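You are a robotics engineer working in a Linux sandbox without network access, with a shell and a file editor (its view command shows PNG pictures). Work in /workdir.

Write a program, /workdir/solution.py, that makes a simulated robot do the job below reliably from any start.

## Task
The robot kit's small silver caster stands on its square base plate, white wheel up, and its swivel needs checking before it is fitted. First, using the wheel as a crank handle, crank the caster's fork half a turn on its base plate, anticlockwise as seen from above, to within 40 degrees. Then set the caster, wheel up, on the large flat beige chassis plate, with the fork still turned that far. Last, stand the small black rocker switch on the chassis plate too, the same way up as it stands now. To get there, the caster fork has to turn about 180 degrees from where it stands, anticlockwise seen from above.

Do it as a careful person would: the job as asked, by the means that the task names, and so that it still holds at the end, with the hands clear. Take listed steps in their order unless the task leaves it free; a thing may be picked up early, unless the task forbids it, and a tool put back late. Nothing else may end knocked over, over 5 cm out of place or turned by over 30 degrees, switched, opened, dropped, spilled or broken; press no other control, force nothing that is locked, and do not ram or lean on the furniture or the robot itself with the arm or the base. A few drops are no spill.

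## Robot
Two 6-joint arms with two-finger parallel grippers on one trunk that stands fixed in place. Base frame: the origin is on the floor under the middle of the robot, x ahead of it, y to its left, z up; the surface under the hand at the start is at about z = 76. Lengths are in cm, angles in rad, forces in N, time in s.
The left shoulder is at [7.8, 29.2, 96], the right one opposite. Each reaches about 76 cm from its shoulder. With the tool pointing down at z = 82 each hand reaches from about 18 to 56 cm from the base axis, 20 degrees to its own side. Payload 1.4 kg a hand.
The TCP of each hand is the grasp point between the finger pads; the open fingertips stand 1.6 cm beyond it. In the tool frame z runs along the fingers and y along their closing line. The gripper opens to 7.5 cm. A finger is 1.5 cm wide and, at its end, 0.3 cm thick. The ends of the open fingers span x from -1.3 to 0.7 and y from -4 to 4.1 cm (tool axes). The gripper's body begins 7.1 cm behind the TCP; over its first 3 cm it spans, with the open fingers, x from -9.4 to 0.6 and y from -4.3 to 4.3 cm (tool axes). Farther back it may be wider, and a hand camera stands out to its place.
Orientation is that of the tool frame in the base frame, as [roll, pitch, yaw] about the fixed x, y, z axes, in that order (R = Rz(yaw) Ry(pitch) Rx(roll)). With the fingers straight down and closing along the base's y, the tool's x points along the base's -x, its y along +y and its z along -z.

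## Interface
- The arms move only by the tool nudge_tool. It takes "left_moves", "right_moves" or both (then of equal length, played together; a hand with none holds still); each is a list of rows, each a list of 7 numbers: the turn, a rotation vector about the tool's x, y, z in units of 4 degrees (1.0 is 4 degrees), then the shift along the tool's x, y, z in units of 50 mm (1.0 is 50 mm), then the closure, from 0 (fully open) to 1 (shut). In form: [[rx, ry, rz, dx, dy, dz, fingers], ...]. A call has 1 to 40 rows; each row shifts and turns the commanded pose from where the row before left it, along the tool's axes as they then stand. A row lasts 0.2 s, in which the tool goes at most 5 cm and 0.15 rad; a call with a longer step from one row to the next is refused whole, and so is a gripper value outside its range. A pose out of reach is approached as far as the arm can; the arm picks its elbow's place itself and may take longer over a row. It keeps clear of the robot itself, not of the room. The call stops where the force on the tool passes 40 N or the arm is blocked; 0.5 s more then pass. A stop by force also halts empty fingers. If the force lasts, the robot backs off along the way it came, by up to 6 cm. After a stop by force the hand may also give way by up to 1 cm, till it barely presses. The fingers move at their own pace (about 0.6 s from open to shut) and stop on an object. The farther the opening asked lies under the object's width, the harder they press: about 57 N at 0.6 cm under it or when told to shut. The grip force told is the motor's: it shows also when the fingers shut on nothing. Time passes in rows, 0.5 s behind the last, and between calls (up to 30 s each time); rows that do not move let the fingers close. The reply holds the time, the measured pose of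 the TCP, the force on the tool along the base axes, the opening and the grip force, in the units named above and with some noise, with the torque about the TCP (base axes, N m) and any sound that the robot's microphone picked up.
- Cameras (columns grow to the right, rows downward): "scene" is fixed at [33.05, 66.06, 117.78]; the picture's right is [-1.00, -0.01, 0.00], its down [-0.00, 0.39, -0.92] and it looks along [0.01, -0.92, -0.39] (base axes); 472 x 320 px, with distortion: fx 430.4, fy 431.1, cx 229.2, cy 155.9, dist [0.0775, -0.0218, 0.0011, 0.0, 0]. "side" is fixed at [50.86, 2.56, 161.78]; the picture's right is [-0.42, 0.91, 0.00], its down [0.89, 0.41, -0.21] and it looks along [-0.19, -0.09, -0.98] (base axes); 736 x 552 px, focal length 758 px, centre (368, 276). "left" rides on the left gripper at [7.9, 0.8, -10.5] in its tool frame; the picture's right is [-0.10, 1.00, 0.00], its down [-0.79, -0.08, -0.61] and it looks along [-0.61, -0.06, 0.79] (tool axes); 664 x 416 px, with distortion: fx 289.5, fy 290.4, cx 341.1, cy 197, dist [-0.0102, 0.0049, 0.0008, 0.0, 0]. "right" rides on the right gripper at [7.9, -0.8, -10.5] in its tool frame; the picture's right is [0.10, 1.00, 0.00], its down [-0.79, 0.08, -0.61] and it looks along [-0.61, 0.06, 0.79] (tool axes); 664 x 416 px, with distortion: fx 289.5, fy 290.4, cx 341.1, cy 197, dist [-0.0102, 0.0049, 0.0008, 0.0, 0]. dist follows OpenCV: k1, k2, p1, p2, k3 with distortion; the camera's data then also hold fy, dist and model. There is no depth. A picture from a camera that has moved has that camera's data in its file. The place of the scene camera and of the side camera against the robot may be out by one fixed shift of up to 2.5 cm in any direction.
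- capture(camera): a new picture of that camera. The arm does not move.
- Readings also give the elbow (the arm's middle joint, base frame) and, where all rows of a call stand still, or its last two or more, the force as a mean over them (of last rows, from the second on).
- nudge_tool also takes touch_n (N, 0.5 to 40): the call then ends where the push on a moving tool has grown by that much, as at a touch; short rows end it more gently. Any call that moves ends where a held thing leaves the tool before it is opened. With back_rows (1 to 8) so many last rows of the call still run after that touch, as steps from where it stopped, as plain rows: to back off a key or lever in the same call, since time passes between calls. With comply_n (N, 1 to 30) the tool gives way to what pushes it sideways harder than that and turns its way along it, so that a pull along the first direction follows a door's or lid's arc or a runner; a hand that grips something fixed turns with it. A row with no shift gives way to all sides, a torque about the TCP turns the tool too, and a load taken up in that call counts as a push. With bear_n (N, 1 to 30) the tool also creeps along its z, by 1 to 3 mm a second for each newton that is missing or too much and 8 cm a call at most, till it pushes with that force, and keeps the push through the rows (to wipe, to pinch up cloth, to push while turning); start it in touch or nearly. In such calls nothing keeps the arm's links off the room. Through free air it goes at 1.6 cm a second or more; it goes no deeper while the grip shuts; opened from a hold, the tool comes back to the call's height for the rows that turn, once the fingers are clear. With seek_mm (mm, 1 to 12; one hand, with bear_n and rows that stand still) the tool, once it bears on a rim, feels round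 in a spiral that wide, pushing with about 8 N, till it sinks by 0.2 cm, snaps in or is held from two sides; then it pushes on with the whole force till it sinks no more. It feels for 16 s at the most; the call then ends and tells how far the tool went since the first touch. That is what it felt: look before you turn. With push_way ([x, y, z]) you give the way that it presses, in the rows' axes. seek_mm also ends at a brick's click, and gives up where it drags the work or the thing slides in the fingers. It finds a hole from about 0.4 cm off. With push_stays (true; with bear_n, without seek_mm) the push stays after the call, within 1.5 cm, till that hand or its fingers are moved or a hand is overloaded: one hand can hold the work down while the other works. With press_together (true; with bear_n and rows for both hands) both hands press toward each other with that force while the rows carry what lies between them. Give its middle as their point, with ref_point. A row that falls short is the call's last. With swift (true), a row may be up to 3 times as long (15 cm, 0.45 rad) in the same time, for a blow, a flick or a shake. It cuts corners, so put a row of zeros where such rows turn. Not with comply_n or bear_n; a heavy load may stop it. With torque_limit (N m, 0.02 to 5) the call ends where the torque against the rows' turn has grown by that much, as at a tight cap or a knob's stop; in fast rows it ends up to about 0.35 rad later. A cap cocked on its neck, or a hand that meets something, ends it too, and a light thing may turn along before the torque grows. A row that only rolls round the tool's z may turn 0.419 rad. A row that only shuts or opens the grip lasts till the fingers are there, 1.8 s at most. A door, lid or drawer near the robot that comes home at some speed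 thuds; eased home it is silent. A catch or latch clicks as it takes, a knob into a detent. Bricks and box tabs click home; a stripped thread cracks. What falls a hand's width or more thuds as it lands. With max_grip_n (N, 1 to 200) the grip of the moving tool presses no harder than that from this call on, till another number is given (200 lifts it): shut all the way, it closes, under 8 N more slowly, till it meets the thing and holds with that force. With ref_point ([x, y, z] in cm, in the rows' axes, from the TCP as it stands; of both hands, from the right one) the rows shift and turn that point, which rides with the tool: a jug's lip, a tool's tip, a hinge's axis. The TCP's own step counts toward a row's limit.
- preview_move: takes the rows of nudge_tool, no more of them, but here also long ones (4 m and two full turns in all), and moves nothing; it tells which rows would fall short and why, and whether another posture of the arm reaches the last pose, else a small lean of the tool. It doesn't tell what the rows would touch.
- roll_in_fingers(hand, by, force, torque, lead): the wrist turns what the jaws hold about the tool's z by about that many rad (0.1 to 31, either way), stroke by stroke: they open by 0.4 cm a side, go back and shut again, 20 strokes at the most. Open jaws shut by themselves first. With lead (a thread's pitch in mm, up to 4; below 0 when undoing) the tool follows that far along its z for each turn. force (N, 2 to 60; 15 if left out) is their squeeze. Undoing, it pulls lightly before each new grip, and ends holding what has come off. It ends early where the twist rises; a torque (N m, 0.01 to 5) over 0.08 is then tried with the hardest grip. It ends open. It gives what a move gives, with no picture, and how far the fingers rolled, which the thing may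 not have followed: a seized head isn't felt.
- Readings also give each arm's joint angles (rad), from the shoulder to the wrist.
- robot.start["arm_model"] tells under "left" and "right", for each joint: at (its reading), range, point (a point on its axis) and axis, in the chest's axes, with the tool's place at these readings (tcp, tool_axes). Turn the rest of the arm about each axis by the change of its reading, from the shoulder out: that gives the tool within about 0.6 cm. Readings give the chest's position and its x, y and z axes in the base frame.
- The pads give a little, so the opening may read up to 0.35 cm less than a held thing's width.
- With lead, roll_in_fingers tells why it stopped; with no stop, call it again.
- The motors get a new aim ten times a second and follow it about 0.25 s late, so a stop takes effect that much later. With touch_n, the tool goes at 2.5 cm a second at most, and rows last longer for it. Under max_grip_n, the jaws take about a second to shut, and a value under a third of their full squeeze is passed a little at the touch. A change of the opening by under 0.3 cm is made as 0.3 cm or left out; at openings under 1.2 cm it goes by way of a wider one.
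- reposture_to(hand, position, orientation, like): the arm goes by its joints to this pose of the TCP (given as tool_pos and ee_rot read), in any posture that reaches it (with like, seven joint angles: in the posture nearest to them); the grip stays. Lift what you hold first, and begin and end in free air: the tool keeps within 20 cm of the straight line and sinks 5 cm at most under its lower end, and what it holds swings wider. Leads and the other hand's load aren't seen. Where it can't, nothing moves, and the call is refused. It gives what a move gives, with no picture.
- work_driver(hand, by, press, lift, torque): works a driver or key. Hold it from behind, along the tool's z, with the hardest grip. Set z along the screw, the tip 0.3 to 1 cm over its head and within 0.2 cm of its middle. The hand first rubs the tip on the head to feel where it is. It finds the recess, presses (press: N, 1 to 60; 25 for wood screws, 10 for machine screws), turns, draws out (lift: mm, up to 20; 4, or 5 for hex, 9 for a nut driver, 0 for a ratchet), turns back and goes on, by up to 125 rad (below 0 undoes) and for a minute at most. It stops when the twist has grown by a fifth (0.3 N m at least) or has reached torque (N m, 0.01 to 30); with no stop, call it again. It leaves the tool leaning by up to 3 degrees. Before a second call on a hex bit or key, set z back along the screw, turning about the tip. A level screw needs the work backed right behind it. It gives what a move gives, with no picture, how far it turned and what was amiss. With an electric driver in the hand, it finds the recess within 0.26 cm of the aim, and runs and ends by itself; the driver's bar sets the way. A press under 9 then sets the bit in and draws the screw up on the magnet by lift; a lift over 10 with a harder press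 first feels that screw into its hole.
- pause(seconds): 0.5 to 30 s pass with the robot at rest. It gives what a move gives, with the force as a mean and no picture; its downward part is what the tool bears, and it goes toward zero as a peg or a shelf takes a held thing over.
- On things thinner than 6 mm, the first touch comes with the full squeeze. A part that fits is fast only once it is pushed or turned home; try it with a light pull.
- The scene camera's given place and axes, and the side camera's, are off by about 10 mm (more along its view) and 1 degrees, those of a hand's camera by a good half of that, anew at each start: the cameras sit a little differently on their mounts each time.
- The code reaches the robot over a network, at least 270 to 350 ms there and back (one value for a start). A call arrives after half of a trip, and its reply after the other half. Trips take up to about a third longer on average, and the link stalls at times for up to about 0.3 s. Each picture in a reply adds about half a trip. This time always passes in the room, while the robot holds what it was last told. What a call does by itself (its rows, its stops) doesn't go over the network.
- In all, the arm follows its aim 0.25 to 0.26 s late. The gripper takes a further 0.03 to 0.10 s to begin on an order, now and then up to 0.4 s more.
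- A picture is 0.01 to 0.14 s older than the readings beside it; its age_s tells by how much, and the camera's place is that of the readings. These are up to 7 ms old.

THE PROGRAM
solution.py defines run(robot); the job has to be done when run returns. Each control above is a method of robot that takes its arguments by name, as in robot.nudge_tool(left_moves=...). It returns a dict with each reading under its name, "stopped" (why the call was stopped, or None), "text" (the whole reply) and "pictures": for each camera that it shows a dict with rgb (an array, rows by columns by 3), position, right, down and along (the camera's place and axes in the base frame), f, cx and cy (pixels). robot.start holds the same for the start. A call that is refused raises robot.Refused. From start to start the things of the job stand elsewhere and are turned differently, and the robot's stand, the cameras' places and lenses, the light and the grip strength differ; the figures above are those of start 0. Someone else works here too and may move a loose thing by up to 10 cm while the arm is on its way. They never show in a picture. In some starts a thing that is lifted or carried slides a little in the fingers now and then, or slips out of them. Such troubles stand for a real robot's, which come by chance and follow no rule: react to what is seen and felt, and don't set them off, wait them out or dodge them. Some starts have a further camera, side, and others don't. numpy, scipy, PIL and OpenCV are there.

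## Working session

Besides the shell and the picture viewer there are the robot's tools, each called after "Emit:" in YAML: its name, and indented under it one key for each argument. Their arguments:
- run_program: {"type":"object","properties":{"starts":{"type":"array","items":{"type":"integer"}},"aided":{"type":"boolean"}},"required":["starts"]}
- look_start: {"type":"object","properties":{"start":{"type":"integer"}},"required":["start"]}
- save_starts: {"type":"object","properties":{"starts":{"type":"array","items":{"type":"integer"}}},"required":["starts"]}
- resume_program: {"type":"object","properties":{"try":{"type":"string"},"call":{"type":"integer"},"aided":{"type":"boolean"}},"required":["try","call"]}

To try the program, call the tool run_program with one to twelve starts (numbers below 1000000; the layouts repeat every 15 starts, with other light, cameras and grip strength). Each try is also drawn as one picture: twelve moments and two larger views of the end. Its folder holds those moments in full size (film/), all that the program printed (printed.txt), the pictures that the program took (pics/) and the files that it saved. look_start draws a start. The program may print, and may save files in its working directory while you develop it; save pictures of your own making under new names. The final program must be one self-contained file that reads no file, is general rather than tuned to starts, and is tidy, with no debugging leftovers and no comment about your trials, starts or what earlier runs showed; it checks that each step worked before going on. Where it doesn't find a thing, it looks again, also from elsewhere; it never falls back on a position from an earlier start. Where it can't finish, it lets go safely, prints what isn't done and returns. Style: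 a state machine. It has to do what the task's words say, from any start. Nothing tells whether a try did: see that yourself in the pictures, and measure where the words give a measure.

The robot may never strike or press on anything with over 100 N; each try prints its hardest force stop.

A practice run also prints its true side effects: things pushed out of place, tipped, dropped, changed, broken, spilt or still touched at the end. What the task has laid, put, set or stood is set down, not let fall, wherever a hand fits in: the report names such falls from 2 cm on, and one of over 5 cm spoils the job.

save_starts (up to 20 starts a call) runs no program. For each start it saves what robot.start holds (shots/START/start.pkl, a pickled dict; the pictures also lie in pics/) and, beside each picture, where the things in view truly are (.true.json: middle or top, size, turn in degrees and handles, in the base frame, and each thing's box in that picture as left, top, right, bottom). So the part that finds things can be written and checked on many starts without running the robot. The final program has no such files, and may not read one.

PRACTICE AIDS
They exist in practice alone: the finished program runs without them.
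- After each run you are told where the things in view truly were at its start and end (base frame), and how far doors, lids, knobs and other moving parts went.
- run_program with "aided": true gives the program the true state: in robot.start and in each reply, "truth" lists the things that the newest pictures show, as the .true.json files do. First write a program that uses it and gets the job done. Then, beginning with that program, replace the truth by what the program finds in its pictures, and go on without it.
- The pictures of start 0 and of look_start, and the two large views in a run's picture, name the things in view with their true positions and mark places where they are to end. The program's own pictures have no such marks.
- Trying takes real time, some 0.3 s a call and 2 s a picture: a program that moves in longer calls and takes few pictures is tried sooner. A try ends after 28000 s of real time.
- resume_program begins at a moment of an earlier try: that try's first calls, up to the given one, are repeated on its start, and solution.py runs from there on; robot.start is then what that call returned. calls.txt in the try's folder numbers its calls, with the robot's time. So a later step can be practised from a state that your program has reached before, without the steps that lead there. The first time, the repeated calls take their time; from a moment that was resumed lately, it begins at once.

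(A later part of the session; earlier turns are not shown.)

```bash
cd /workdir && cat src/c_find.py
```

```text
# ---------------------------------------------------------------- finding things

MAP_STEP = 0.25
MAP_XY = np.stack(np.meshgrid(np.arange(24, 80, MAP_STEP), np.arange(-42, 42, MAP_STEP)), -1)
SEEN_LEVEL = BENCH_Z + 0.3   # where things seem to stand, as the arms hang a little lower than read
PLAIN, SURE, FAINT = 1.05, 0.92, 0.55   # scores of sightings

# pos is the middle of the thing's foot; margin is the lead of its score over that of any other pose.
Sighting = namedtuple("Sighting", "shape pos angles score margin", defaults=(0.0, 0.0))
PlatePose = namedtuple("PlatePose", "xy yaw")


def mirrored(half_outline):
    return np.array(half_outline + [(x, -y) for x, y in reversed(half_outline)], float)


class CasterShape:
    """The caster. Its angles are the wheel's bearing from the pivot and the base's yaw."""
    name = "caster"
    radius, height, detail, angle_step = 2.7, 3.2, 15, np.pi / 6
    periods = np.array([2 * np.pi, np.pi])
    handle = np.array([1.5, 0, 2.0])   # the wheel's centre
    BASE = mirrored([(-1.68, 1.45), (-1.57, 1.72), (-1.3, 1.83), (-0.75, 1.8), (-0.25, 1.65),
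                     (0.25, 1.65), (0.75, 1.8), (1.3, 1.83), (1.57, 1.72), (1.68, 1.45)])
    HOLES = [prism(ring(0.2, 8) + corner, (0.1,)) for corner in product((-1.18, 1.18), (-1.38, 1.38))]
    SWIVEL = np.vstack([prism(ring(1.45), (0.2,)), prism(ring(1.15), (0.65,))])
    WHEEL = np.vstack([prism(ring(1.2), (-0.4, 0.4)),
                       prism(ring(1.1), (-0.78, 0.78))])[:, (0, 2, 1)] + handle
    CHEEK = np.array([(-0.7, 0.9, 0.7), (0.7, 0.9, 0.7), (1.8, 0.9, 1.85), (1.7, 0.9, 2.25), (1.3, 0.9, 2.3)])
    BASE_PARTS = [prism(BASE, (0.03,)), prism(BASE, (0.13,))]

    def parts(self, angles, to_camera):
        """Points, whether they are a convex solid's, and two shades to paint, from back to front."""
        fork, base = turn_z(angles[0]), turn_z(angles[1])
        near = np.array([1, np.copysign(1, to_camera @ fork[:, 1]), 1])
        return ([(outline @ base.T, False, (1, 0)) for outline in self.BASE_PARTS]
                + [(hole @ base.T, True, (0.15, 0)) for hole in self.HOLES]
                + [(self.SWIVEL, True, (0.9, 0)),
                   (self.CHEEK * near * (1, -1, 1) @ fork.T, True, (0.8, 0)),
                   (self.WHEEL @ fork.T, True, (1, 1)),
                   (self.CHEEK * near @ fork.T, True, (0.4, 0))])


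class SwitchShape:
    """The rocker switch, turned about its axis and then tipped towards its bearing, its one angle.
    Unturned, its long side lies along the bearing."""
    name = "switch"
    radius, height, detail, angle_step = 1.1, 1.6, 28, np.pi / 12
    # From the foot up: the terminals, the body, the flange and the rocker, with their shades.
    BLOCKS = [(box((-0.33, -0.3), (-0.22, 0.22), (0.0, 0.47)), 0.7, 0.7),
              (box((0.3, 0.33), (-0.22, 0.22), (0.0, 0.47)), 0.7, 0.7),
              (box((-0.64, 0.64), (-0.405, 0.405), (0.47, 1.27)), 0.8, 0.0),
              (box((-0.745, 0.745), (-0.51, 0.51), (1.27, 1.39)), 1.0, 0.4),
              (box((-0.57, 0.57), (-0.33, 0.33), (1.39, 1.6)), 1.0, 0.4)]

    def __init__(self, turn, tilt):
        self.turn, self.tilt, self.axes = turn, tilt, Rotation.from_euler("zy", (turn, tilt)).as_matrix()
        self.periods = np.array([2 * np.pi if tilt else np.pi])
        lowest = min((block @ self.axes[2]).min() for block, *_ in self.BLOCKS)
        self.foot = np.array([-0.95 * np.sin(tilt), 0, -lowest])
        self.handle = self.place(np.array([0, 0, 1.33]))   # the flange's centre

    def place(self, points):
        return points @ self.axes.T + self.foot

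    def parts(self, angles, to_camera):
        turn = turn_z(angles[0])
        order = 1 if to_camera @ turn @ self.axes[:, 2] > 0 else -1
        return [(self.place(block) @ turn.T, True, shades) for block, *shades in self.BLOCKS[::order]]


CASTER = CasterShape()
SWITCH, SWITCH_UPSIDE_DOWN = SwitchShape(0, 0), SwitchShape(0, 2.95)
SWITCH_ON_END, SWITCH_ON_SIDE = SwitchShape(0, 1.41), SwitchShape(np.pi / 2, 1.44)


def squared_gradient(image):
    """Edges as complex numbers whose angle is twice the edge's, so that their sign doesn't matter."""
    gradient = cv2.Sobel(image, cv2.CV_32F, 1, 0) + 1j * cv2.Sobel(image, cv2.CV_32F, 0, 1)
    return np.sum(gradient ** 2, -1)


def correlate(image, kernel):
    return cv2.filter2D(np.ascontiguousarray(image), -1, np.ascontiguousarray(kernel), borderType=cv2.BORDER_CONSTANT)


class Patch:
    """The piece of a view round one spot, to which a thing's painted shape is compared: by its
    edges, which are exact, and as a blob of foreign colour, which is seen from farther off."""
    OVERSAMPLE = 3

    def __init__(self, view, shape, pos, fineness, slack):
        self.view, self.shape, self.lift = view, shape, np.array([0, 0, shape.height / 2])
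        self.middle = pos + self.lift
        self.depth = max((self.middle - view.origin) @ view.camera_axes[:, 2], 5.0)
        self.zoom = min(fineness * shape.detail * self.depth / view.focal[0], 2.0)
        self.per_cm, self.blur = self.zoom * view.focal[0] / self.depth, max(self.zoom, 1)
        self.size = 2 * int((1.35 * shape.radius + 0.3 + slack) * self.per_cm + 2)
        self.corner = view.project(self.middle) - self.size / 2 / self.zoom
        warp = np.column_stack([np.eye(2) / self.zoom, self.corner])
        flags = cv2.INTER_LINEAR | cv2.WARP_INVERSE_MAP
        tones = cv2.warpAffine(cv2.GaussianBlur(view.tones, (0, 0), 0.55 / min(self.zoom, 1)), warp,
                               (self.size,) * 2, flags=flags, borderMode=cv2.BORDER_REPLICATE)
        clear = cv2.warpAffine(view.clear, warp, (self.size,) * 2, flags=flags)
        edges = squared_gradient(tones[..., :2].copy())
        self.edges = clear * edges / (cv2.GaussianBlur(np.abs(edges), (0, 0), 2 * self.blur) + (0.25 / self.blur) ** 2)
        self.foreign = clear * tones[..., 2]

    def templates(self, pos, angles):
        """The edges and the blob that the thing makes at this pose."""
        parts = self.shape.parts(angles, self.view.origin - pos)
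        pixels = (self.view.project(pos + np.vstack([part[0] for part in parts])) - self.corner) * self.zoom
        pixels = np.round(((pixels + 0.5) * self.OVERSAMPLE - 0.5) * 16).astype(np.int32)
        canvas = np.zeros((self.size * self.OVERSAMPLE,) * 2 + (2,), np.uint8)
        for points, convex, shades in parts:
            outline, pixels = pixels[:len(points)], pixels[len(points):]
            cv2.fillPoly(canvas, [cv2.convexHull(outline) if convex else outline],
                         [255.0 * shade for shade in shades], shift=4)
        small = cv2.resize(canvas, (self.size,) * 2, interpolation=cv2.INTER_AREA).astype(np.float32) / 255
        painted = cv2.GaussianBlur(small, (0, 0), 0.8 * self.blur)
        edges, body = squared_gradient(painted), painted[..., 0].copy()
        blob = body - cv2.GaussianBlur(body, (0, 0), 0.25 * self.shape.radius * self.per_cm)
        return edges / (np.abs(edges).sum() + 1), blob / (np.vdot(blob, body) + 1)

    def score(self, pos, angles):
        """How sure it is that the thing is there: about 1.2 if so, and under 0.9 for other things."""
        edges, blob = self.templates(pos, angles)
        agreement = np.tanh(1.5 * (np.exp(-1j * np.angle(edges)) * self.edges).real)
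        inside, outside = (np.average(self.foreign, weights=np.maximum(side * blob, 1e-9)) for side in (1, -1))
        return np.vdot(np.abs(edges), agreement) + 0.5 * inside - outside

    def slide(self, angles):
        """The best place in the patch for the thing at these angles."""
        edges, blob = self.templates(self.middle - self.lift, angles)
        scores = (correlate(self.edges.real, edges.real) + correlate(self.edges.imag, edges.imag)
                  + correlate(self.foreign, blob))
        _, score, _, pixel = cv2.minMaxLoc(scores)
        ray = self.view.rays(self.corner + np.array(pixel) / self.zoom)
        return Sighting(self.shape, self.view.origin + self.depth * ray - self.lift, np.array(angles), score)

    def polish(self, start, blob_weight):
        """The best pose near a given one; its depth is held loosely to the level of the bench."""
        right, down, _ = self.view.camera_axes.T
        count = 3 + len(start.angles)
        steps = np.eye(count) * 1.5 / self.shape.radius / self.per_cm
        steps[:3, :3] = np.array([right, down, 0.5 * (self.middle - self.view.origin) / self.shape.radius]) / self.per_cm

        def pose(x):
            return np.split(np.append(start.pos, start.angles) + x @ steps, [3])

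        def cost(x):
            pos, angles = pose(x)
            edges, blob = self.templates(pos, angles)
            match = np.vdot(edges, self.edges).real + blob_weight * np.vdot(blob, self.foreign)
            return 0.02 * (pos[2] - SEEN_LEVEL) ** 2 - match

        x = np.zeros(count)
        for _ in range(2):
            options = dict(initial_simplex=x + 1.5 * np.eye(count + 1, count, -1), xatol=0.15, fatol=0.003, maxfev=120)
            x = minimize(cost, x, method="Nelder-Mead", options=options).x
        return Sighting(self.shape, *pose(x), self.score(*pose(x)))


def alike(one, other):
    return one.shape is other.shape and np.abs(wrap(one.angles - other.angles, one.shape.periods)).max() < 0.6


def fit_shape(views, shape, spot):
    """The two poses near a spot in which a shape best explains the views, as the first view has them."""
    def score(fits):
        return np.mean([fit.score for fit in fits])

    patches = [Patch(view, shape, np.append(spot[:2], SEEN_LEVEL), 0.5, slack=1.6) for view in views]
    trials = product(*(np.arange(0, period - 0.1, shape.angle_step) for period in shape.periods))
    candidates = []
    for fits in sorted(([patch.slide(angles) for patch in patches] for angles in trials), key=score, reverse=True):
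        if not any(alike(fits[0], other[0]) for other in candidates):
            candidates.append(fits)
    for count, fineness, blob_weight in ((2 * len(shape.periods), 0.5, 1.0), (2, 1.0, 0.0)):
        candidates = [[Patch(view, shape, fit.pos, fineness, slack=0.3).polish(fit, blob_weight)
                       for view, fit in zip(views, fits)] for fits in candidates[:count]]
        candidates.sort(key=score, reverse=True)
    return [fits[0]._replace(score=score(fits)) for fits in candidates]


def fit_thing(views, shapes, spot):
    """The best sighting near a spot of a thing that has one of these shapes."""
    fits = [fit for shape in shapes for fit in fit_shape(views, shape, spot)]
    best = max(fits, key=lambda fit: fit.score)
    return best._replace(margin=best.score - max((fit.score for fit in fits if not alike(fit, best)), default=0))


def top_view(views, z):
    """The views' colours laid out from above at level z, and how well each place is seen (0 to 1)."""
    points = np.insert(MAP_XY, 2, z, axis=-1)
    total, weight = 0.0, 0.0
    for view in views:
        colours, in_sight = view.sample(view.colours, points)
        steepness = (view.origin[2] - z) / np.linalg.norm(points - view.origin, axis=-1)
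        trust = in_sight * ramp(steepness, 0.15, 0.7) ** 2
        total, weight = total + colours * trust[..., None], weight + trust
    return (total / (weight[..., None] + 1e-6)).astype(np.float32), np.minimum(4 * weight, 1).astype(np.float32)


def blob_map(views, shape):
    """How much each place of the map looks like a lone thing of the shape's size."""
    spread = np.ones((2 * int(0.8 / MAP_STEP) + 1,) * 2) if len(views) > 1 else np.ones((1, 1))
    total, weight = 0.0, 0.3
    for view in views:
        colours, seen = top_view([view], BENCH_Z + shape.height / 2)
        inner, outer = (cv2.GaussianBlur(colours[..., FOREIGN] * (seen > 0), (0, 0), size / MAP_STEP)
                        for size in (0.45 * shape.radius, shape.radius + 0.8))
        seen = cv2.erode(np.sqrt(seen), spread)
        total, weight = total + cv2.dilate(inner - 1.5 * outer, spread) * seen, weight + seen
    return cv2.GaussianBlur(total / weight, (0, 0), 0.4 / MAP_STEP)


def sight(view, shape, pos):
    """The share of the room round a thing that a view shows."""
    points = pos + prism(np.vstack([ring(shape.radius + 0.5), ring(shape.radius / 2)]), (0, shape.height))
    return view.sample(view.clear, points[None])[1].mean()


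def find_thing(views, shapes, allowed, tries):
    """Fit a thing's shapes to the likeliest blobs in the allowed part of the map; the best sighting or None."""
    size = shapes[0]
    blobs = blob_map(views, size) * allowed
    sightings = []
    while len(sightings) < tries and blobs.max() > 0.02 and all(s.score < PLAIN for s in sightings):
        spot = np.append(MAP_XY[np.unravel_index(blobs.argmax(), blobs.shape)], BENCH_Z)
        blobs[np.linalg.norm(MAP_XY - spot[:2], axis=-1) < size.radius + 1.0] = 0
        best_views = sorted(views, key=lambda v: np.linalg.norm(v.origin - spot) / (0.01 + sight(v, size, spot) ** 4))
        sightings.append(fit_thing(best_views[:2], shapes, spot))
    FIND_LOG.append(sightings)
    return max(sightings, key=lambda sighting: sighting.score, default=None)
FIND_LOG = []


PLATE_OUTLINE = mirrored([(-10.3, 0.0), (-10.0, 2.8), (-9.3, 5.0), (-8.3, 6.6), (-6.9, 7.3), (-6.9, 4.85),
                          (9.3, 4.85), (9.9, 3.4), (10.3, 0.0)])
PLATE_HOLES = [ring(0.95) + (-7.35, 0)] + [
    box((u - du, u + du), (side * v - dv, side * v + dv), (0,))[(0, 1, 3, 2), :2]
    for u, v, du, dv in ((0.27, 0, 0.7, 0.5), (-2.5, 2.15, 1.0, 0.33), (-2.5, 2.15, 0.35, 0.68),
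                         (4.15, 1.83, 0.18, 0.62), (-9.1, 0, 0.13, 3.1))
    for side in (-1, 1)]


def plate_template(yaw):
    """A map of the plate about its middle: 1 on it, -1 in its holes and in a band round it."""
    half = int(14 / MAP_STEP)
    template = np.zeros((2 * half + 1,) * 2, np.uint8)
    for outline, shade in [(PLATE_OUTLINE, 1)] + [(hole, 0) for hole in PLATE_HOLES]:
        pixels = (outline @ turn_z(yaw)[:2, :2].T / MAP_STEP + half) * 16
        cv2.fillPoly(template, [pixels.round().astype(np.int32)], shade, shift=4)
    band = cv2.distanceTransform(1 - template, cv2.DIST_L2, 3) < 2.0 / MAP_STEP
    return 2 * template.astype(np.float32) - band


def find_plate(views, expected=None):
    """The plate's pose, or None. If it is known to be near somewhere, that settles close calls."""
    colours, seen = top_view(views, PLATE_Z)
    evidence = (colours[..., BEIGE] - colours[..., WOOD]) * seen

    def best_at(yaw):
        template = plate_template(yaw)
        score = cv2.filter2D(evidence, -1, template, borderType=cv2.BORDER_CONSTANT) / np.abs(template).sum()
        if expected is not None:
            moved = np.linalg.norm(MAP_XY - expected.xy, axis=-1) + 5 * abs(wrap(yaw - expected.yaw))
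            score = score - 0.02 * ramp(moved, 0.5, 4.0)
        cell = np.unravel_index(score.argmax(), score.shape)
        return score[cell], yaw, cell

    _, yaw, _ = max(best_at(yaw) for yaw in np.radians(np.arange(0, 360, 5)))
    score, yaw, cell = max(best_at(yaw + turn) for turn in np.radians(np.arange(-4, 5)))
    area = np.abs(plate_template(yaw))
    in_sight = cv2.filter2D(seen, -1, area / area.sum(), borderType=cv2.BORDER_CONSTANT)[cell]
    PLATE_LOG.append((score, in_sight))
    return PlatePose(MAP_XY[cell], yaw) if in_sight > 0.25 and score > 0.55 * in_sight else None
PLATE_LOG = []
```

```bash
cd /workdir && cat src/d_arm.py
```

```text
# ---------------------------------------------------------------- arms

class Setback(Exception):
    """A step did not work out. With lost, the bench has to be surveyed before going on."""

    def __init__(self, reason, lost=False):
        super().__init__(reason)
        self.lost = lost


class Pose(namedtuple("Pose", "pos yaw lean")):
    """A hand pose with a level closing line. At yaw 0 the fingers close along y and lean towards +x.
    The fields may be arrays that broadcast together."""

    @property
    def axes(self):
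        yaw, lean = np.broadcast_arrays(self.yaw, self.lean)
        cy, sy, cl, sl = np.cos(yaw), np.sin(yaw), np.cos(lean), np.sin(lean)
        return np.moveaxis(np.array([[-cl * cy, -sy, sl * cy], [-cl * sy, cy, sl * sy], [-sl, 0 * cl, -cl]]),
                           (0, 1), (-2, -1))

    def raised(self, rise):
        """Drawn back along the fingers until it is that much higher."""
        return self._replace(pos=self.pos - self.axes[..., 2] * rise / np.cos(self.lean))

    def lifted(self, rise):
        return self._replace(pos=self.pos + (0, 0, rise))

    def towards(self, other, share):
        return Pose(*(a + share * (b - a) for a, b in zip(self, other)))

    def turned(self, angle, pivot):
        return Pose(pivot + turn_z(angle) @ (self.pos - pivot), self.yaw + angle, self.lean)


class Arm:
    """One arm with its gripper and camera. The joints are soft, so the pose asked of the robot
    (the aim) leads the wanted pose by whatever the readings show to be needed."""
    UPPER_ARM, FOREARM = 26.4, 25.2
    MAX_STRETCH, MAX_BEND, MAX_ROLL = 49.7, 1.72, 1.85
    TRAVEL_Z = 88.0

    def __init__(self, robot, side):
        self.robot, self.side, self.reading = robot, side, robot.start
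        self.sign = 1 if side == "left" else -1
        self.base = np.array([6.0, 30.0 * self.sign, 96.0])
        self.skew, self.mount = np.eye(3), None
        self.closure, self.loaded = max(1 - self.gap / FULL_GAP, 0.0), False
        self._aim_at_reading()

    @property
    def pos(self):
        return np.array(self.reading[self.side + "_tool_pos"], float)

    @property
    def axes(self):
        return self.skew @ Rotation.from_euler("xyz", self.reading[self.side + "_ee_rot"]).as_matrix()

    @property
    def gap(self):
        return self.reading[self.side + "_finger_gap"]

    @property
    def upward_force(self):
        return self.reading.get(self.side + "_mean force", self.reading[self.side + "_wrist_force"])[2]

    def posture(self, pose):
        """For a pose: the distance from shoulder to wrist, the wrist's roll, and the way outward.
        A wrist that is bent down to its limit counts as a stretch to the limit."""
        x, y, z = np.moveaxis(self.skew.T @ pose.axes, -1, 0)
        hand = pose.pos - 4.4 * x - 16.6 * z - self.base
        radius = np.linalg.norm(hand[..., :2], axis=-1)
        out = hand * (1, 1, 0) / radius[..., None]
        across = np.cross((0, 0, 1), out)
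        outward_lean = np.arctan2(np.sum(out * z, -1), -z[..., 2])
        ahead, up = radius - 2 - 7.4 * np.sin(outward_lean), hand[..., 2] + 7.4 * np.cos(outward_lean)
        stretch = np.hypot(ahead, up)
        cosine = (self.FOREARM ** 2 + stretch ** 2 - self.UPPER_ARM ** 2) / (2 * self.FOREARM * stretch)
        bend = np.arctan2(up, ahead) + np.arcsin(np.minimum(cosine, 1)) - outward_lean
        roll = np.arctan2(np.sum(across * x, -1), np.sum(across * y, -1))
        return np.maximum(stretch, self.MAX_STRETCH + 30 * (bend - self.MAX_BEND)), np.abs(roll), out

    def strain(self, pose, slack=0.0):
        """How hard a pose is for the arm: 0 when easy, infinite when out of reach."""
        stretch, roll, _ = self.posture(pose)
        cost = ramp(stretch, 43, self.MAX_STRETCH) ** 2 + 0.5 * ramp(roll, 1.4, self.MAX_ROLL)
        return np.where((stretch < self.MAX_STRETCH + slack) & (roll < self.MAX_ROLL + 0.2 * slack), cost, np.inf)

    def drawn_in(self, pose, slack=0.0):
        """The pose, brought nearer if the arm would be too straight there: it then loses its way."""
        stretch, _, out = self.posture(pose)
        return pose._replace(pos=pose.pos - 1.1 * out * max(stretch - self.MAX_STRETCH - slack, 0))

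    # -- pictures

    def capture(self):
        """A picture with the readings that belong to it."""
        picture = self.robot.capture(camera=self.side)["pictures"][self.side]
        return picture, self.pos, self.skew.T @ self.axes, self.gap

    def view(self, shot=None):
        picture, tcp, read_axes, gap = shot or self.capture()
        return View(picture, tcp, self.skew @ read_axes, gap, self.mount or given_mount(picture, tcp, read_axes))

    def calibrate(self, shots):
        """Learn the camera's true place on the hand and the hand's true tilt from a survey."""
        shift = mount_shift([self.view(shot) for shot in shots])
        if shift is None:
            raise Setback(f"the {self.side} fingertips are not clear in the pictures", lost=True)
        place, camera_axes = given_mount(*shots[0][:3])
        self.mount = (place + shift, camera_axes)
        skew = hand_skew([self.view(shot) for shot in shots])
        if skew is not None:
            self.skew = skew

    # -- moves

    def _aim_at_reading(self):
        axes = self.axes
        yaw = np.arctan2(-axes[0, 1], axes[1, 1])
        self.pose = Pose(self.pos, yaw, np.arctan2(axes[:2, 2] @ heading(yaw), -axes[2, 2]))
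        self.aim_pos, self.aim_axes, self.lead = self.pos, self.skew.T @ axes, np.zeros(3)

    def follow(self, poses, speed=3.0, rest=0, **options):
        """Pass through the poses at so many cm a row, then stand still for some rows."""
        rows = []
        for self.pose in poses:
            shift = self.drawn_in(self.pose._replace(pos=self.pose.pos + self.lead), 1.1).pos - self.aim_pos
            turn = Rotation.from_matrix(self.aim_axes.T @ self.skew.T @ self.pose.axes).as_rotvec()
            count = int(max(np.linalg.norm(shift) / speed, np.linalg.norm(turn) / 0.11)) + 1
            for _ in range(count):
                rows.append([*np.degrees(turn / count) / 4, *self.aim_axes.T @ shift / count / 5, self.closure])
                self.aim_axes = self.aim_axes @ Rotation.from_rotvec(turn / count).as_matrix()
            self.aim_pos = self.aim_pos + shift
        rows = np.array(rows + [[0] * 6 + [self.closure]] * rest, float).tolist()
        for first in range(0, len(rows), 40):
            self._play(rows[first:first + 40], options)

    def _play(self, rows, options):
        try:
            self.reading = self.robot.nudge_tool(**{self.side + "_moves": rows}, **options)
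            trouble = self.reading["stopped"]
            if not trouble and "out of reach" in self.reading["text"]:
                trouble = "is at the end of its reach"
                self._restart()
        except self.robot.Refused as refusal:
            trouble = f"refused a move: {refusal}"
        if self.loaded and self.gap < 0.5:
            self.loaded, trouble = False, "has lost what it held"
        if trouble:
            self._aim_at_reading()
            raise Setback(f"the {self.side} arm {trouble}")

    def _restart(self):
        """After a move that fell short the robot's aim is unknown, so give it a new one outright."""
        self._aim_at_reading()
        pose = self.drawn_in(self.pose, -1.0)
        orientation = Rotation.from_matrix(self.skew.T @ pose.axes).as_euler("xyz")
        self.reading = self.robot.reposture_to(hand=self.side, position=pose.pos.tolist(), orientation=orientation.tolist())

    def path_to(self, pose, stride):
        turn = np.hypot(pose.yaw - self.pose.yaw, pose.lean - self.pose.lean)
        count = int((np.linalg.norm(pose.pos - self.pose.pos) + 6 * turn) / stride) + 1
        return [self.pose.towards(pose, step / count) for step in range(1, count + 1)]

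    def travel(self, pose):
        """Go to a pose by way of free air, without minding the last centimetre."""
        self.lead = np.zeros(3)
        up, over = (p.raised(max(self.TRAVEL_Z - p.pos[2], 0)) for p in (self.pose, pose))
        way = [self.drawn_in(up.towards(over, share), -1.0) for share in np.linspace(0, 1, 9)]
        self.follow(way + [pose])

    def _correct(self, correction):
        self.lead = np.clip(self.lead + correction, -3.0, 3.0)

    def steer(self, pose, tolerance, stride=1.5):
        """Go to a pose in short legs, making up for the arm's lag after each."""
        for leg in self.path_to(pose, stride):
            self._correct(0.7 * (self.pose.pos - self.pos))
            self.follow([leg], speed=1.0)
        for _ in range(12):
            error = pose.pos - self.pos
            distance = np.linalg.norm(error)
            if distance < tolerance:
                return
            self._correct(error * max(0.8, 0.25 / distance))
            self.follow([pose], speed=1.0)
        if np.linalg.norm(pose.pos - self.pos) > tolerance + 0.4:
            raise Setback(f"the {self.side} hand does not get to its place")

    def open(self, gap):
        self.closure, self.loaded = 1 - gap / FULL_GAP, False
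        self.follow([], rest=1)

    def grip(self):
        self.closure = 1.0
        self.follow([], rest=1, max_grip_n=20)
        self.loaded = True
        self.follow([], rest=2)

    def lower(self, expected_z):
        """Sink until the hand or its load rests: it stops, and the force grows beyond the friction
        felt while it sank freely. Then take back most of the push, but stay in touch."""
        heights, friction, lag = [self.pos[2]], self.upward_force + 4, 0.5
        while heights[-1] > expected_z - 2.0 and len(heights) < 30:
            near = heights[-1] < expected_z + 1.5
            step = 0.35 if near else 0.6
            if not near:
                self._correct(0.5 * (self.pose.pos - self.pos) * (1, 1, 0))
            self.follow([self.pose.lifted(-step)], speed=0.4, rest=3)
            heights.append(self.pos[2])
            if len(heights) > 2 and heights[-3] - heights[-1] > 1.5 * step:
                friction, lag = self.upward_force, self.pos[2] - self.aim_pos[2]
            elif len(heights) > 3 and heights[-4] - heights[-1] < 0.45 and self.upward_force > friction + 2.3:
                if heights[-1] > expected_z + 1.2:
                    raise Setback(f"the {self.side} hand rests too high")
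                push = max(self.pos[2] - self.aim_pos[2] - lag, 0)
                self.stay(lead=self.aim_pos + (0, 0, 0.65 * push) - self.pos)
                return
        raise Setback(f"the {self.side} hand feels nothing under it")

    def press(self):
        """Bear lightly on what the hand holds."""
        before = self.upward_force
        for depth in (1.2, 0.4, 0.4, 0.4, 0.4):
            self.follow([self.pose.lifted(-depth)], speed=0.4, rest=3)
            if self.upward_force > max(before, 0) + 4.5:
                break

    def stay(self, lead=(0, 0, 0)):
        """Want the hand where it is, and push no farther than by the lead."""
        self.pose, self.lead = self.pose._replace(pos=self.pos), np.array(lead, float)
        self.follow([self.pose], speed=0.5)

    def park(self):
        parked = Pose(np.array([32.0, 40.0 * self.sign, 96.0]), 0.0, 0.0)
        if np.linalg.norm(self.pos - parked.pos) > 4:
            self.travel(parked)
```

```bash
cd /workdir && cat src/e_job.py
```

```text
# ---------------------------------------------------------------- planning

class Grip(namedtuple("Grip", "shape turn width depth cost askew lean raises", defaults=(0.0, 0.0, 0.0, False))):
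    """A way to hold a thing by its handle: the hand's yaw against the thing's bearing, the width
    between the pads, and how far beyond the TCP the handle lies. Fingers that come in askew swing
    the thing into line; a grip that raises turns a toppled thing up by a quarter turn on its way."""

    def pose(self, pos, bearing):
        reach, _, height = self.shape.handle
        spot = pos + np.stack([reach * np.cos(bearing), reach * np.sin(bearing), height + 0 * bearing], -1)
        return Pose(spot, wrap(bearing + self.turn + self.askew), self.lean).raised(self.depth * np.cos(self.lean))

    def thing_in(self, pose):
        """Where the thing is when the hand holds it so at this pose."""
        bearing = pose.yaw - self.turn - self.askew
        pos = pose.pos - self.pose(np.zeros(3), bearing).pos
        return Sighting(self.shape, np.append(pos[:2], SEEN_LEVEL), np.full(len(self.shape.periods), bearing))

    @property
    def final(self):
        """The grip as it is when the thing is set down."""
        if self.raises:
            shape = SWITCH_ON_END if self.shape is SWITCH_UPSIDE_DOWN else SWITCH
            return Grip(shape, self.shape.turn, self.width, self.depth, lean=self.lean + 1.42)
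        return self._replace(askew=0.0)


def leaning(grips, max_lean):
    """The grips at each lean up to so many degrees; the more they lean, the more they cost."""
    return [grip._replace(lean=np.radians(lean), cost=grip.cost + 8 * (lean / max_lean) ** 3)
            for grip in grips for lean in range(0, max_lean + 1, 5)]


def grounded(grip):
    """The grip so deep that the fingertips touch the ground."""
    return grip._replace(depth=1.6 - (grip.shape.handle[2] - 0.6 * abs(np.sin(grip.lean))) / np.cos(grip.lean))


ALONG, ACROSS = (0, np.pi), (-np.pi / 2, np.pi / 2)
TOPPLED_WIDTHS = {SWITCH_ON_END: 1.05, SWITCH_ON_SIDE: 1.5, SWITCH_UPSIDE_DOWN: 1.0}
# The crank grip pinches the wheel's tread. The wheel spins freely, so the caster is carried by the fork's cheeks.
TREAD_GRIPS = leaning([Grip(CASTER, turn, 2.4, 0.95) for turn in ACROSS], 20)
CARRY_GRIPS = {
    CASTER: leaning([Grip(CASTER, turn, 1.9, 0.8, 8 * abs(askew), askew)
                     for turn in ALONG for askew in (0, -0.25, 0.25, -0.5, 0.5)], 50),
    SWITCH: leaning([Grip(SWITCH, turn, 1.05, 0.85) for turn in ALONG]
                    + [Grip(SWITCH, turn, 1.5, 0.85, 0.7) for turn in ACROSS], 40),
    **{shape: [grounded(grip) for grip in leaning([Grip(shape, turn, width, 0) for turn in ALONG], 40)]
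       for shape, width in TOPPLED_WIDTHS.items()}}
RAISING_GRIPS = {shape: [grounded(Grip(shape, 0, width, 0, lean=-0.64, raises=True))]
                 for shape, width in TOPPLED_WIDTHS.items()}

# Places on the plate's centre line, with their costs; the switch's are clear of the holes.
PLATE_SPOTS = {CASTER: {-4.3: 0.1, -2.0: 0.0, 3.0: 2.5, 5.5: 2.7}, SWITCH: {5.8: 0.0, 2.6: 0.1, -5.2: 1.5}}
TURNS = np.radians(np.arange(-180, 180, 15))
HOVER, POISE = 4.8, 2.4          # heights over a grip from which the hand looks
CLEARANCE = 2.0                  # under a carried thing
APART = 6.5                      # room that the hand needs between the caster and the switch
RELAY_COST = 2.5
MAX_STROKE, TURN_TOLERANCE = np.radians(65), np.radians(12)
HAND_CORNERS = np.vstack([box((9.7,), (-2, 2), (-9.1,)), box((-9.4, -7, -4.5), (-4.3, 0, 4.3), (-7.1,)),
                          box((-4.5,), (-3, 3), (-4.7,)), box((-2.5, 1), (-3, 3), (-2.5,)),
                          box((0,), (-2.2, 2.2), (1.6,))])

Stroke = namedtuple("Stroke", "cost arm grip angle")
Carry = namedtuple("Carry", "cost arm grip spot turn index")


def distance_to_line(point, start, ends):
    """From a point to the straight ways from one start to some ends, seen from above."""
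    ways, offset = (ends - start)[..., :2], (point - start)[:2]
    share = np.clip(ways @ offset / (np.sum(ways ** 2, -1) + 1e-9), 0, 1)
    return np.linalg.norm(ways * share[..., None] - offset, axis=-1)


class Planner:
    """Chooses arms, grips and places for one thing, minding the other one and the grips that have
    failed. A cost is 0 for what is easy and infinite for what can't be done."""

    def __init__(self, arms, thing, other, failures):
        self.arms, self.thing, self.other, self.failures = arms, thing, other, failures

    def strain(self, arm, pose, slack=0.0):
        """The cost of coming down to a pose."""
        corners = pose.pos[..., None, :] + HAND_CORNERS @ np.swapaxes(pose.axes, -1, -2) - self.other.pos
        gaps = np.maximum(np.hypot(corners[..., 0], corners[..., 1]) - self.other.shape.radius,
                          corners[..., 2] - self.other.shape.height)
        return (np.maximum(arm.strain(pose, slack), 0.5 * arm.strain(pose.raised(HOVER), slack + 0.5))
                + 8 * ramp(gaps.min(-1), 2.2, 0.2) ** 2)

    def options(self, grips):
        return [(arm, grip, grip.cost + 0.6 * self.failures[arm, grip.shape, grip.turn])
                for arm, grip in product(self.arms, grips)]

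    def viewpoint(self, tried_yaws):
        """The arm and the pose for a steep, near look at the thing from a side not yet tried."""
        def cost(choice):
            arm, pose = choice
            ray = pose.pos + pose.axes @ arm.mount[0] - middle
            distance = np.linalg.norm(ray)
            return (arm.strain(pose, -0.3) + 0.1 * distance + 6 * ramp(ray[2] / distance, 0.9, 0.4) ** 2
                    + 0.02 * np.linalg.norm(arm.pos - pose.pos) + 0.1 * abs(pose.yaw - arm.pose.yaw)
                    + sum(2 * ramp(abs(pose.yaw - yaw), 1.0, 0.0) for yaw in tried_yaws))

        middle = np.append(self.thing.pos[:2], SEEN_LEVEL + 1)
        poses = [Pose(middle, yaw, lean).raised(distance * np.cos(lean))
                 for yaw in TURNS[4:-3] for lean in np.radians(np.arange(0, 55, 5)) for distance in (8, 12, 16, 20)]
        return min(product(self.arms, poses), key=cost)

    def stroke(self, remaining):
        """The best next stroke of the crank; it is cut short where the arm's range ends."""
        shares = np.linspace(0, 1, 9)
        angles = shares * remaining / np.ceil(abs(remaining) / MAX_STROKE)
        strokes = []
        for arm, grip, cost in self.options(TREAD_GRIPS):
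            poses = grip.pose(self.thing.pos, self.thing.angles[0] + angles)
            cost += 0.01 * np.linalg.norm(arm.pos - self.thing.pos) + 0.05 * abs(poses.yaw[0] - arm.pose.yaw)
            costs = cost + np.maximum.accumulate(self.strain(arm, poses)) + 8 * (1 - shares)
            strokes += [Stroke(costs[k], arm, grip, angles[k]) for k in range(2, len(shares))]
        return min(strokes, key=lambda stroke: stroke.cost)

    def pick_costs(self, grips, spots, goals=None, goal_costs=None):
        """For the thing at each spot and turned by each of TURNS, the cost of taking it by one of
        the grips and, if there are goals, of setting it down on one of them."""
        best = np.full((len(spots), len(TURNS)), np.inf)
        for arm, grip, cost in self.options(grips):
            if goals is not None:
                cost += np.min(self.strain(arm, grip.final.pose(goals[:, None], TURNS)) + goal_costs[:, None])
            if np.isfinite(cost):
                picks = grip.pose(spots[:, None], self.thing.angles[0] + TURNS)
                best = np.minimum(best, cost + self.strain(arm, picks, -0.7))
        return best

    def carry(self, grips, spots, spot_costs):
        """The cheapest way to take the thing to one of the spots. spot_costs has a row for each
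        spot, and one column or one for each of TURNS."""
        thing, best = self.thing, Carry(np.inf, *[None] * 5)
        passing = distance_to_line(self.other.pos, thing.pos, spots) < APART - 1.5
        spot_costs = spot_costs + (passing + 0.02 * np.linalg.norm(spots - thing.pos, axis=-1))[:, None]
        for arm, grip, cost in self.options(grips):
            pick = grip.pose(thing.pos, thing.angles[0])
            cost += self.strain(arm, pick)
            if cost + spot_costs.min(initial=np.inf) >= best.cost:
                continue
            turns = wrap(TURNS + grip.final.turn - grip.turn - grip.askew)
            drops = grip.final.pose(spots[:, None], thing.angles[0] + TURNS)._replace(yaw=pick.yaw + turns)
            costs = cost + spot_costs + 0.2 * np.abs(turns) + self.strain(arm, drops)
            for share in (0.25, 0.5, 0.75):
                costs += 0.1 * arm.strain(pick.towards(drops, share).lifted(CLEARANCE), 0.5)
            index, turn = np.unravel_index(costs.argmin(), costs.shape)
            if costs[index, turn] < best.cost:
                best = Carry(costs[index, turn], arm, grip, spots[index], turns[turn], index)
        return best

    def way_round(self, arm, end):
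        """The hand's way to a pose, bent round the other thing on the easier side."""
        poses = [arm.pose] + arm.path_to(end, 2.0)
        offsets = np.array([pose.pos - self.other.pos for pose in poses])[:, :2]
        radius = min(APART - 0.5, *np.linalg.norm(offsets[[0, -1]], axis=1))
        bearing = np.arctan2(*(offsets[-1] - offsets[0])[::-1])
        widths = np.sqrt(np.maximum(radius ** 2 - (offsets @ heading(bearing)) ** 2, 0))
        ways = []
        for aside in (heading(bearing + turn) for turn in ACROSS):
            pushes = (widths > 0) * np.maximum(widths - offsets @ aside, 0)
            way = [pose._replace(pos=pose.pos + np.append(push * aside, 0)) for pose, push in zip(poses, pushes)]
            ways.append((0.1 * pushes.sum() + min(max(arm.strain(pose, 0.9) for pose in way), 3), way[1:-1]))
        return min(ways, key=lambda way: way[0])[1]


# ---------------------------------------------------------------- the job

class Swivel:
    """Counts how far the fork has turned on its base. The base looks the same after half a turn,
    so each sighting is read as the turn that lies nearest to the one expected."""

    def __init__(self, first):
        self.first, self.zero = first, None
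        self.turned, self.expected, self.doubtful = 0.0, 0.0, None

    def update(self, sighting):
        """Whether the sighting is believed; one that is far from the expected needs a second."""
        angle = sighting.angles[0] - sighting.angles[1]
        if self.zero is None:
            moved = np.linalg.norm(sighting.pos - self.first.pos) > 3.5
            drift = wrap(angle - self.first.angles[0] + self.first.angles[1], np.pi / 2)
            self.zero = angle - moved * drift
        turned = self.expected + wrap(angle - self.zero - self.expected, np.pi)
        confirmed = self.doubtful is not None and abs(turned - self.doubtful) < 0.35
        if abs(turned - self.expected) < 0.9 or confirmed:
            self.turned, self.expected, self.doubtful = turned, turned, None
        else:
            self.doubtful = turned
        return self.doubtful is None

    @property
    def remaining(self):
        return np.pi - self.turned


class State(Enum):
    SURVEY = auto()
    INSPECT = auto()
    CRANK = auto()
    MAKE_ROOM = auto()
    CARRY_CASTER = auto()
    RAISE_SWITCH = auto()
    CARRY_SWITCH = auto()
    CHECK = auto()
    DONE = auto()
    FAILED = auto()


Hold = namedtuple("Hold", "arm grip home")   # home is the pose from which the thing was lifted, if it was
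SHAPES = {"caster": [CASTER], "switch": [SWITCH, *TOPPLED_WIDTHS]}


class Job:
    MAX_STEPS, MAX_SETBACKS = 90, 20
    SURVEY_POINTS = ((33, 20), (43, 16), (42, 2), (33, 0))
    SURVEY_OFFSETS = ((0, 0, 0), (-3, -6, 1), (1, 7, -1), (-6, 2, -2))

    def __init__(self, robot):
        self.arms = [Arm(robot, side) for side in ("left", "right")]
        self.arm, self.hold = None, None
        self.things, self.plate, self.room, self.swivel = {}, None, None, None
        self.unsure, self.failures = [], Counter()
        self.surveys, self.handled, self.cranked, self.checked = 0, set(), False, False

    def run(self):
        steps = {State.SURVEY: self.survey,
                 State.INSPECT: self.inspect,
                 State.CRANK: self.crank,
                 State.MAKE_ROOM: self.make_room,
                 State.CARRY_CASTER: lambda: self.carry_to_plate("caster"),
                 State.RAISE_SWITCH: self.raise_switch,
                 State.CARRY_SWITCH: lambda: self.carry_to_plate("switch"),
                 State.CHECK: self.check}
        state, setbacks = State.SURVEY, 0
        for _ in range(self.MAX_STEPS):
            print(state.name)
            try:
                steps[state]()
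                state = self.next_state()
            except Setback as setback:
                print(f"  setback: {setback}")
                setbacks += 1
                self.get_clear()
                state = State.SURVEY if setback.lost or state is State.SURVEY else self.next_state()
            if setbacks > self.MAX_SETBACKS:
                state = State.FAILED
            if state in (State.DONE, State.FAILED):
                break
        self.finish(state)

    def next_state(self):
        if self.unsure:
            return State.INSPECT
        if not self.fork_turned():
            crowded = np.linalg.norm(self.things["caster"].pos - self.things["switch"].pos) < APART - 0.5
            in_reach = np.isfinite(self.planner("caster").stroke(self.swivel.remaining).cost)
            return State.CRANK if in_reach and not crowded else State.MAKE_ROOM
        if not self.on_plate("caster"):
            return State.CARRY_CASTER
        if self.things["switch"].shape is not SWITCH:
            return State.RAISE_SWITCH
        if not self.on_plate("switch"):
            return State.CARRY_SWITCH
        return State.DONE if self.checked else State.CHECK

    def fork_turned(self):
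        """Once cranked to the half turn, the fork may be off by some more without a new stroke."""
        self.cranked = abs(self.swivel.remaining) < (2.2 if self.cranked else 1) * TURN_TOLERANCE
        return self.cranked

    def plate_margin(self, pos):
        """How far inside the plate's outline a place is; negative outside."""
        local = (pos[:2] - self.plate.xy) @ turn_z(self.plate.yaw)[:2, :2]
        return cv2.pointPolygonTest(PLATE_OUTLINE.astype(np.float32), tuple(local), True)

    def on_plate(self, name):
        return self.plate_margin(self.things[name].pos) > self.things[name].shape.radius - 0.2

    def plate_spot(self, along):
        return np.append(self.plate.xy + along * heading(self.plate.yaw), SEEN_LEVEL + PLATE_Z - BENCH_Z)

    def planner(self, name):
        other, = (thing for key, thing in self.things.items() if key != name)
        return Planner(self.arms, self.things[name], other, self.failures)

    def use(self, arm):
        """Take the other arm out of the way."""
        self.arm = arm
        for other in self.arms:
            if other is not arm:
                other.park()

    # -- looking

    def survey(self):
        """Picture the bench with both hands, from other places each time, and find everything."""
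        offset = np.array(self.SURVEY_OFFSETS[self.surveys % len(self.SURVEY_OFFSETS)])
        self.surveys += 1
        views = []
        for arm in self.arms:
            self.use(arm)
            arm.open(4.5 if arm.mount is None else 0.5)
            shots = []
            for point in self.SURVEY_POINTS:
                arm.travel(Pose((np.append(point, 93.0) + offset) * (1, arm.sign, 1), 0.0, 0.2))
                shots.append(arm.capture())
            if arm.mount is None:
                arm.calibrate(shots)
            views += map(arm.view, shots)
        self.plate = find_plate(views)
        if self.plate is None:
            raise Setback("the chassis plate is not in sight", lost=True)
        allowed = np.min([np.linalg.norm(MAP_XY - arm.base[:2], axis=-1) for arm in self.arms], axis=0) < 69
        for name, shapes in SHAPES.items():
            sighting = find_thing(views, shapes if name in self.handled else shapes[:1], allowed, tries=14)
            if sighting is None or sighting.score < SURE:
                raise Setback(f"the {name} is not in sight", lost=True)
            self.things[name] = sighting
            allowed &= np.linalg.norm(MAP_XY - sighting.pos[:2], axis=-1) > sighting.shape.radius
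        self.swivel = self.swivel or Swivel(self.things["caster"])
        self.unsure = sorted(self.handled | {"caster"})
        self.map_room(views)

    def map_room(self, views):
        """Map how far each place is from the bench's edge and from all but the two loose parts."""
        colours, seen = top_view(views, BENCH_Z)
        bare = (cv2.GaussianBlur(colours[..., WOOD], (0, 0), 0.5 / MAP_STEP) > 0.55) & (seen > 0.2)
        for shape, pos, *_ in self.things.values():
            smear = shape.height / 2
            bare |= np.linalg.norm(MAP_XY - pos[:2] - (smear, 0), axis=-1) < shape.radius + smear + 0.5
        self.room = MAP_STEP * cv2.distanceTransform(np.pad(bare, 1).astype(np.uint8), cv2.DIST_L2, 5)[1:-1, 1:-1]

    def look(self, views, shapes):
        """Find a thing again from nearby; gives how far it is from where it was."""
        name = shapes[0].name
        before = self.things[name]
        sighting = fit_thing(views, shapes, before.pos)
        if sighting.score < SURE:
            around = np.linalg.norm(MAP_XY - before.pos[:2], axis=-1) < 13
            found = find_thing(views[:1], shapes, around, tries=4) or sighting
            sighting = max(sighting, found, key=lambda candidate: candidate.score)
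        shift = np.linalg.norm(sighting.pos - before.pos)
        if sighting.score < (FAINT if shift < 2 else SURE - 0.1):
            raise Setback(f"the {name} is not where it was", lost=True)
        self.things[name] = sighting._replace(
            angles=before.angles + wrap(sighting.angles - before.angles, sighting.shape.periods))
        return shift

    def inspect(self):
        """Look at a thing, from one side after another, until it is plain how it stands."""
        name, views, yaws = self.unsure[0], [], []
        for _ in range(5):
            arm, pos = self.arm, self.things[name].pos
            ahead = arm.axes.T @ (pos - arm.pos)
            if views or self.checked or np.linalg.norm(ahead - (0, 0, 7.5)) > 3.5 or arm.pose.lean > 0.5:
                arm, pose = self.planner(name).viewpoint(yaws)
                self.use(arm)
                arm.travel(pose)
            if arm.gap < 3:
                arm.open(4.5)
            views, yaws = [arm.view()] + views[:name == "switch"], yaws + [arm.pose.yaw]
            self.look(views, SHAPES[name])
            if self.is_plain(self.things[name], views):
                break
        else:
            raise Setback(f"it is not plain how the {name} stands", lost=True)
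        self.unsure.remove(name)
        if self.plate_margin(self.things[name].pos) > -2:
            self.plate = find_plate(views[:1], self.plate) or self.plate

    def is_plain(self, sighting, views):
        """Whether a sighting settles the fork's turn, or whether the switch stands or how it lies."""
        if sighting.shape is not CASTER:
            return sighting.score > SURE and sighting.margin > (0.05 if len(views) > 1 else 0.15)
        ray = views[0].origin - sighting.pos
        return sighting.score > SURE - 0.1 and ray[2] > 0.53 * np.linalg.norm(ray) and self.swivel.update(sighting)

    def check(self):
        """Have both things on the plate looked at once more."""
        self.unsure, self.checked = ["switch", "caster"], True

    # -- handling

    def grasp(self, arm, grip):
        """Come down on a thing, looking and correcting on the way, and close the fingers on it."""
        name = grip.shape.name

        def target():
            pose = grip.pose(self.things[name].pos, self.things[name].angles[0])
            if not np.isfinite(self.planner(name).strain(arm, pose, slack=0.7)):
                raise Setback(f"the {name} needs another grip")
            return pose

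        self.use(arm)
        self.checked, self.unsure = False, [name]
        self.failures[arm, grip.shape, grip.turn] += 1
        arm.open(grip.width + 2.2)
        if np.linalg.norm(arm.pos - target().raised(HOVER).pos) > 3 or abs(arm.pose.yaw - target().yaw) > 0.4:
            arm.travel(target().raised(HOVER))
        for rise, tolerance, leeway in ((HOVER, 0.7, 1.5), (POISE, 0.25, 0.5)):
            for _ in range(3):
                arm.steer(target().raised(rise), tolerance, stride=2.0)
                shift = self.look([arm.view()], [grip.shape])
                if shift > (3.5 if rise == HOVER else 1.8) or abs(arm.pose.yaw - target().yaw) > 0.6:
                    raise Setback(f"the {name} has been moved")
                if shift < leeway and abs(arm.pose.yaw - target().yaw) < 0.2:
                    break
        if grip.shape in TOPPLED_WIDTHS:
            arm.steer(target().lifted(1.0), 0.17, stride=1.0)
            arm.lower(target().pos[2])
        else:
            arm.steer(target(), 0.17, stride=1.0)
        self.hold = Hold(arm, grip, None)
        self.handled.add(name)
        arm.grip()
        if abs(arm.gap - grip.width) > 0.3:
            raise Setback(f"the fingers closed to {arm.gap:.2f} cm on the {name}")

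    def let_go(self):
        arm, grip, _ = self.hold
        self.things[grip.shape.name] = grip.final.thing_in(arm.pose._replace(pos=arm.pos))
        if arm.gap > 0.5:
            arm.open(min(arm.gap + 2.6, FULL_GAP))
        self.hold = None
        arm.steer(arm.pose.raised(POISE), 0.8, stride=1.2)
        arm.steer(arm.pose.raised(HOVER - POISE), 1.0, stride=3.0)

    def crank(self):
        """One stroke of the crank. Bearing on the wheel keeps the base from turning along."""
        _, arm, grip, angle = self.planner("caster").stroke(self.swivel.remaining)
        print(f"  the fork has turned {np.degrees(self.swivel.turned):.0f} degrees")
        self.grasp(arm, grip)
        arm.press()
        self.swivel.expected += 0.7 * angle
        pivot = self.things["caster"].pos
        arm.follow([arm.pose.turned(share * angle, pivot) for share in np.linspace(0, 1, 15)[1:]], rest=2)
        arm.stay()
        self.let_go()
        self.failures.clear()

    def bench_spots(self, name):
        """Bare places on the bench with room for a thing and the hand, and their costs."""
        radius = self.things[name].shape.radius
        xy, room = MAP_XY[::8, ::8].reshape(-1, 2), self.room[::8, ::8].ravel()
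        apart = np.linalg.norm(xy - self.planner(name).other.pos[:2], axis=-1)
        reach = np.min([np.linalg.norm(xy - arm.base[:2], axis=-1) for arm in self.arms], axis=0)
        fit = (room > radius + 1.8) & (apart > APART + 1.5) & (reach < 56) & (np.abs(xy[:, 1]) < 28)
        costs = ramp(room, radius + 3.3, radius + 1.8) + 0.03 * np.linalg.norm(xy - self.plate.xy, axis=-1)
        return np.insert(xy[fit], 2, SEEN_LEVEL, axis=1), costs[fit, None]

    def make_room(self):
        """Set the caster where the hand has the reach and the room to crank it all the way round."""
        planner, (spots, costs) = self.planner("caster"), self.bench_spots("caster")
        costs = costs + planner.pick_costs(TREAD_GRIPS, spots).max(axis=1, keepdims=True)
        self.carry(planner.carry(CARRY_GRIPS[CASTER], spots, costs))

    def raise_switch(self):
        """Stand the toppled switch up on the bench, or first lay it so that a hand can do that."""
        planner, (spots, costs) = self.planner("switch"), self.bench_spots("switch")
        shape = planner.thing.shape
        onward = planner.pick_costs(RAISING_GRIPS[shape], spots)
        plans = (planner.carry(RAISING_GRIPS[shape], spots, costs),
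                 planner.carry(CARRY_GRIPS[shape], spots, RELAY_COST + costs + onward))
        self.carry(min(plans, key=lambda plan: plan.cost))

    def carry_to_plate(self, name):
        """Carry a thing to the plate, or to a place from where the other hand can take it there."""
        planner, (spots, costs) = self.planner(name), self.bench_spots(name)
        grips = CARRY_GRIPS[planner.thing.shape]
        alongs, goal_costs = map(np.array, zip(*PLATE_SPOTS[planner.thing.shape].items()))
        goals = np.array([self.plate_spot(along) for along in alongs])
        goal_costs[np.linalg.norm(goals - planner.other.pos, axis=-1) < APART - 0.5] = np.inf
        direct = planner.carry(grips, goals, goal_costs[:, None])
        if direct.cost > RELAY_COST:
            relay = planner.carry(grips, spots, RELAY_COST + costs + planner.pick_costs(grips, spots, goals, goal_costs))
            if relay.cost <= direct.cost:
                self.carry(relay)
                return
        self.carry(direct, alongs[direct.index])

    def carry(self, plan, along=None):
        """Take a thing to a spot. If that lies along the plate, it follows the plate as seen on arrival."""
        cost, arm, grip, spot, turn, _ = plan
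        if not np.isfinite(cost):
            raise Setback("no hand can take the thing further", lost=True)
        self.grasp(arm, grip)
        self.hold = self.hold._replace(home=arm.pose)
        yaw = arm.pose.yaw + turn
        arm.steer(arm.pose.lifted(CLEARANCE), 0.6, stride=1.0)
        for _ in range(3):
            drop = grip.final.pose(spot, yaw - grip.final.turn)._replace(yaw=yaw)
            if not np.isfinite(arm.strain(drop, slack=0.9)):
                raise Setback(f"the place for the {grip.shape.name} is out of reach", lost=True)
            self.convey(drop)
            if along is None:
                break
            plate = find_plate([arm.view()], self.plate)
            if plate is None or (self.on_plate("caster") and np.linalg.norm(plate.xy - self.plate.xy) > 3):
                raise Setback("the plate is not where it was", lost=True)
            self.plate, before = plate, spot
            spot = self.plate_spot(along)
            if np.linalg.norm(spot - before) < 0.5:
                break
        arm.lower(drop.pos[2])
        self.let_go()
        self.failures.clear()

    def convey(self, pose):
        """Bring what is held to just over a pose. It stays low, so that it can't fall far."""
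        arm, grip, _ = self.hold
        for stop in self.planner(grip.shape.name).way_round(arm, pose.lifted(CLEARANCE)):
            arm.steer(stop, 1.5, stride=3.0)
        arm.steer(pose.lifted(CLEARANCE), 0.35, stride=2.0)

    # -- troubles and the end

    def get_clear(self):
        """Put back whatever is held, or failing that set it down where it is; then let go and rise."""
        for attempt in range(5):
            try:
                if self.hold is not None:
                    arm, _, home = self.hold
                    arm.follow([], rest=4)
                    if arm.loaded and home is not None and attempt < 4:
                        if attempt < 2:
                            arm.steer(arm.pose.lifted(home.pos[2] + CLEARANCE - arm.pose.pos[2]), 0.6, stride=1.0)
                            self.convey(home)
                        arm.lower(home.pos[2])
                    self.let_go()
                for arm in self.arms:
                    if arm.pos[2] < BENCH_Z + 6:
                        arm.stay()
                        arm.follow([arm.pose.raised(BENCH_Z + 8 - arm.pos[2])], speed=1.0)
                return
            except Setback as setback:
                print(f"  while getting clear: {setback}")

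    def finish(self, state):
        for arm in self.arms:
            try:
                arm.park()
            except Setback as setback:
                print(f"  while parking: {setback}")
        if state is State.DONE:
            print(f"Done: the fork is turned by {np.degrees(self.swivel.turned):.0f} degrees; both parts stand on the plate.")
            return
        placed = {name for name, thing in self.things.items()
                  if self.plate and self.on_plate(name) and thing.shape is SHAPES[name][0] and name not in self.unsure}
        steps = {"cranking the fork half a turn": self.swivel and self.fork_turned(),
                 "setting the caster on the plate": "caster" in placed,
                 "standing the switch on the plate": "switch" in placed}
        print("Not done:", ", ".join(step for step, done in steps.items() if not done) or "the last check")


def run(robot):
    Job(robot).run()
```

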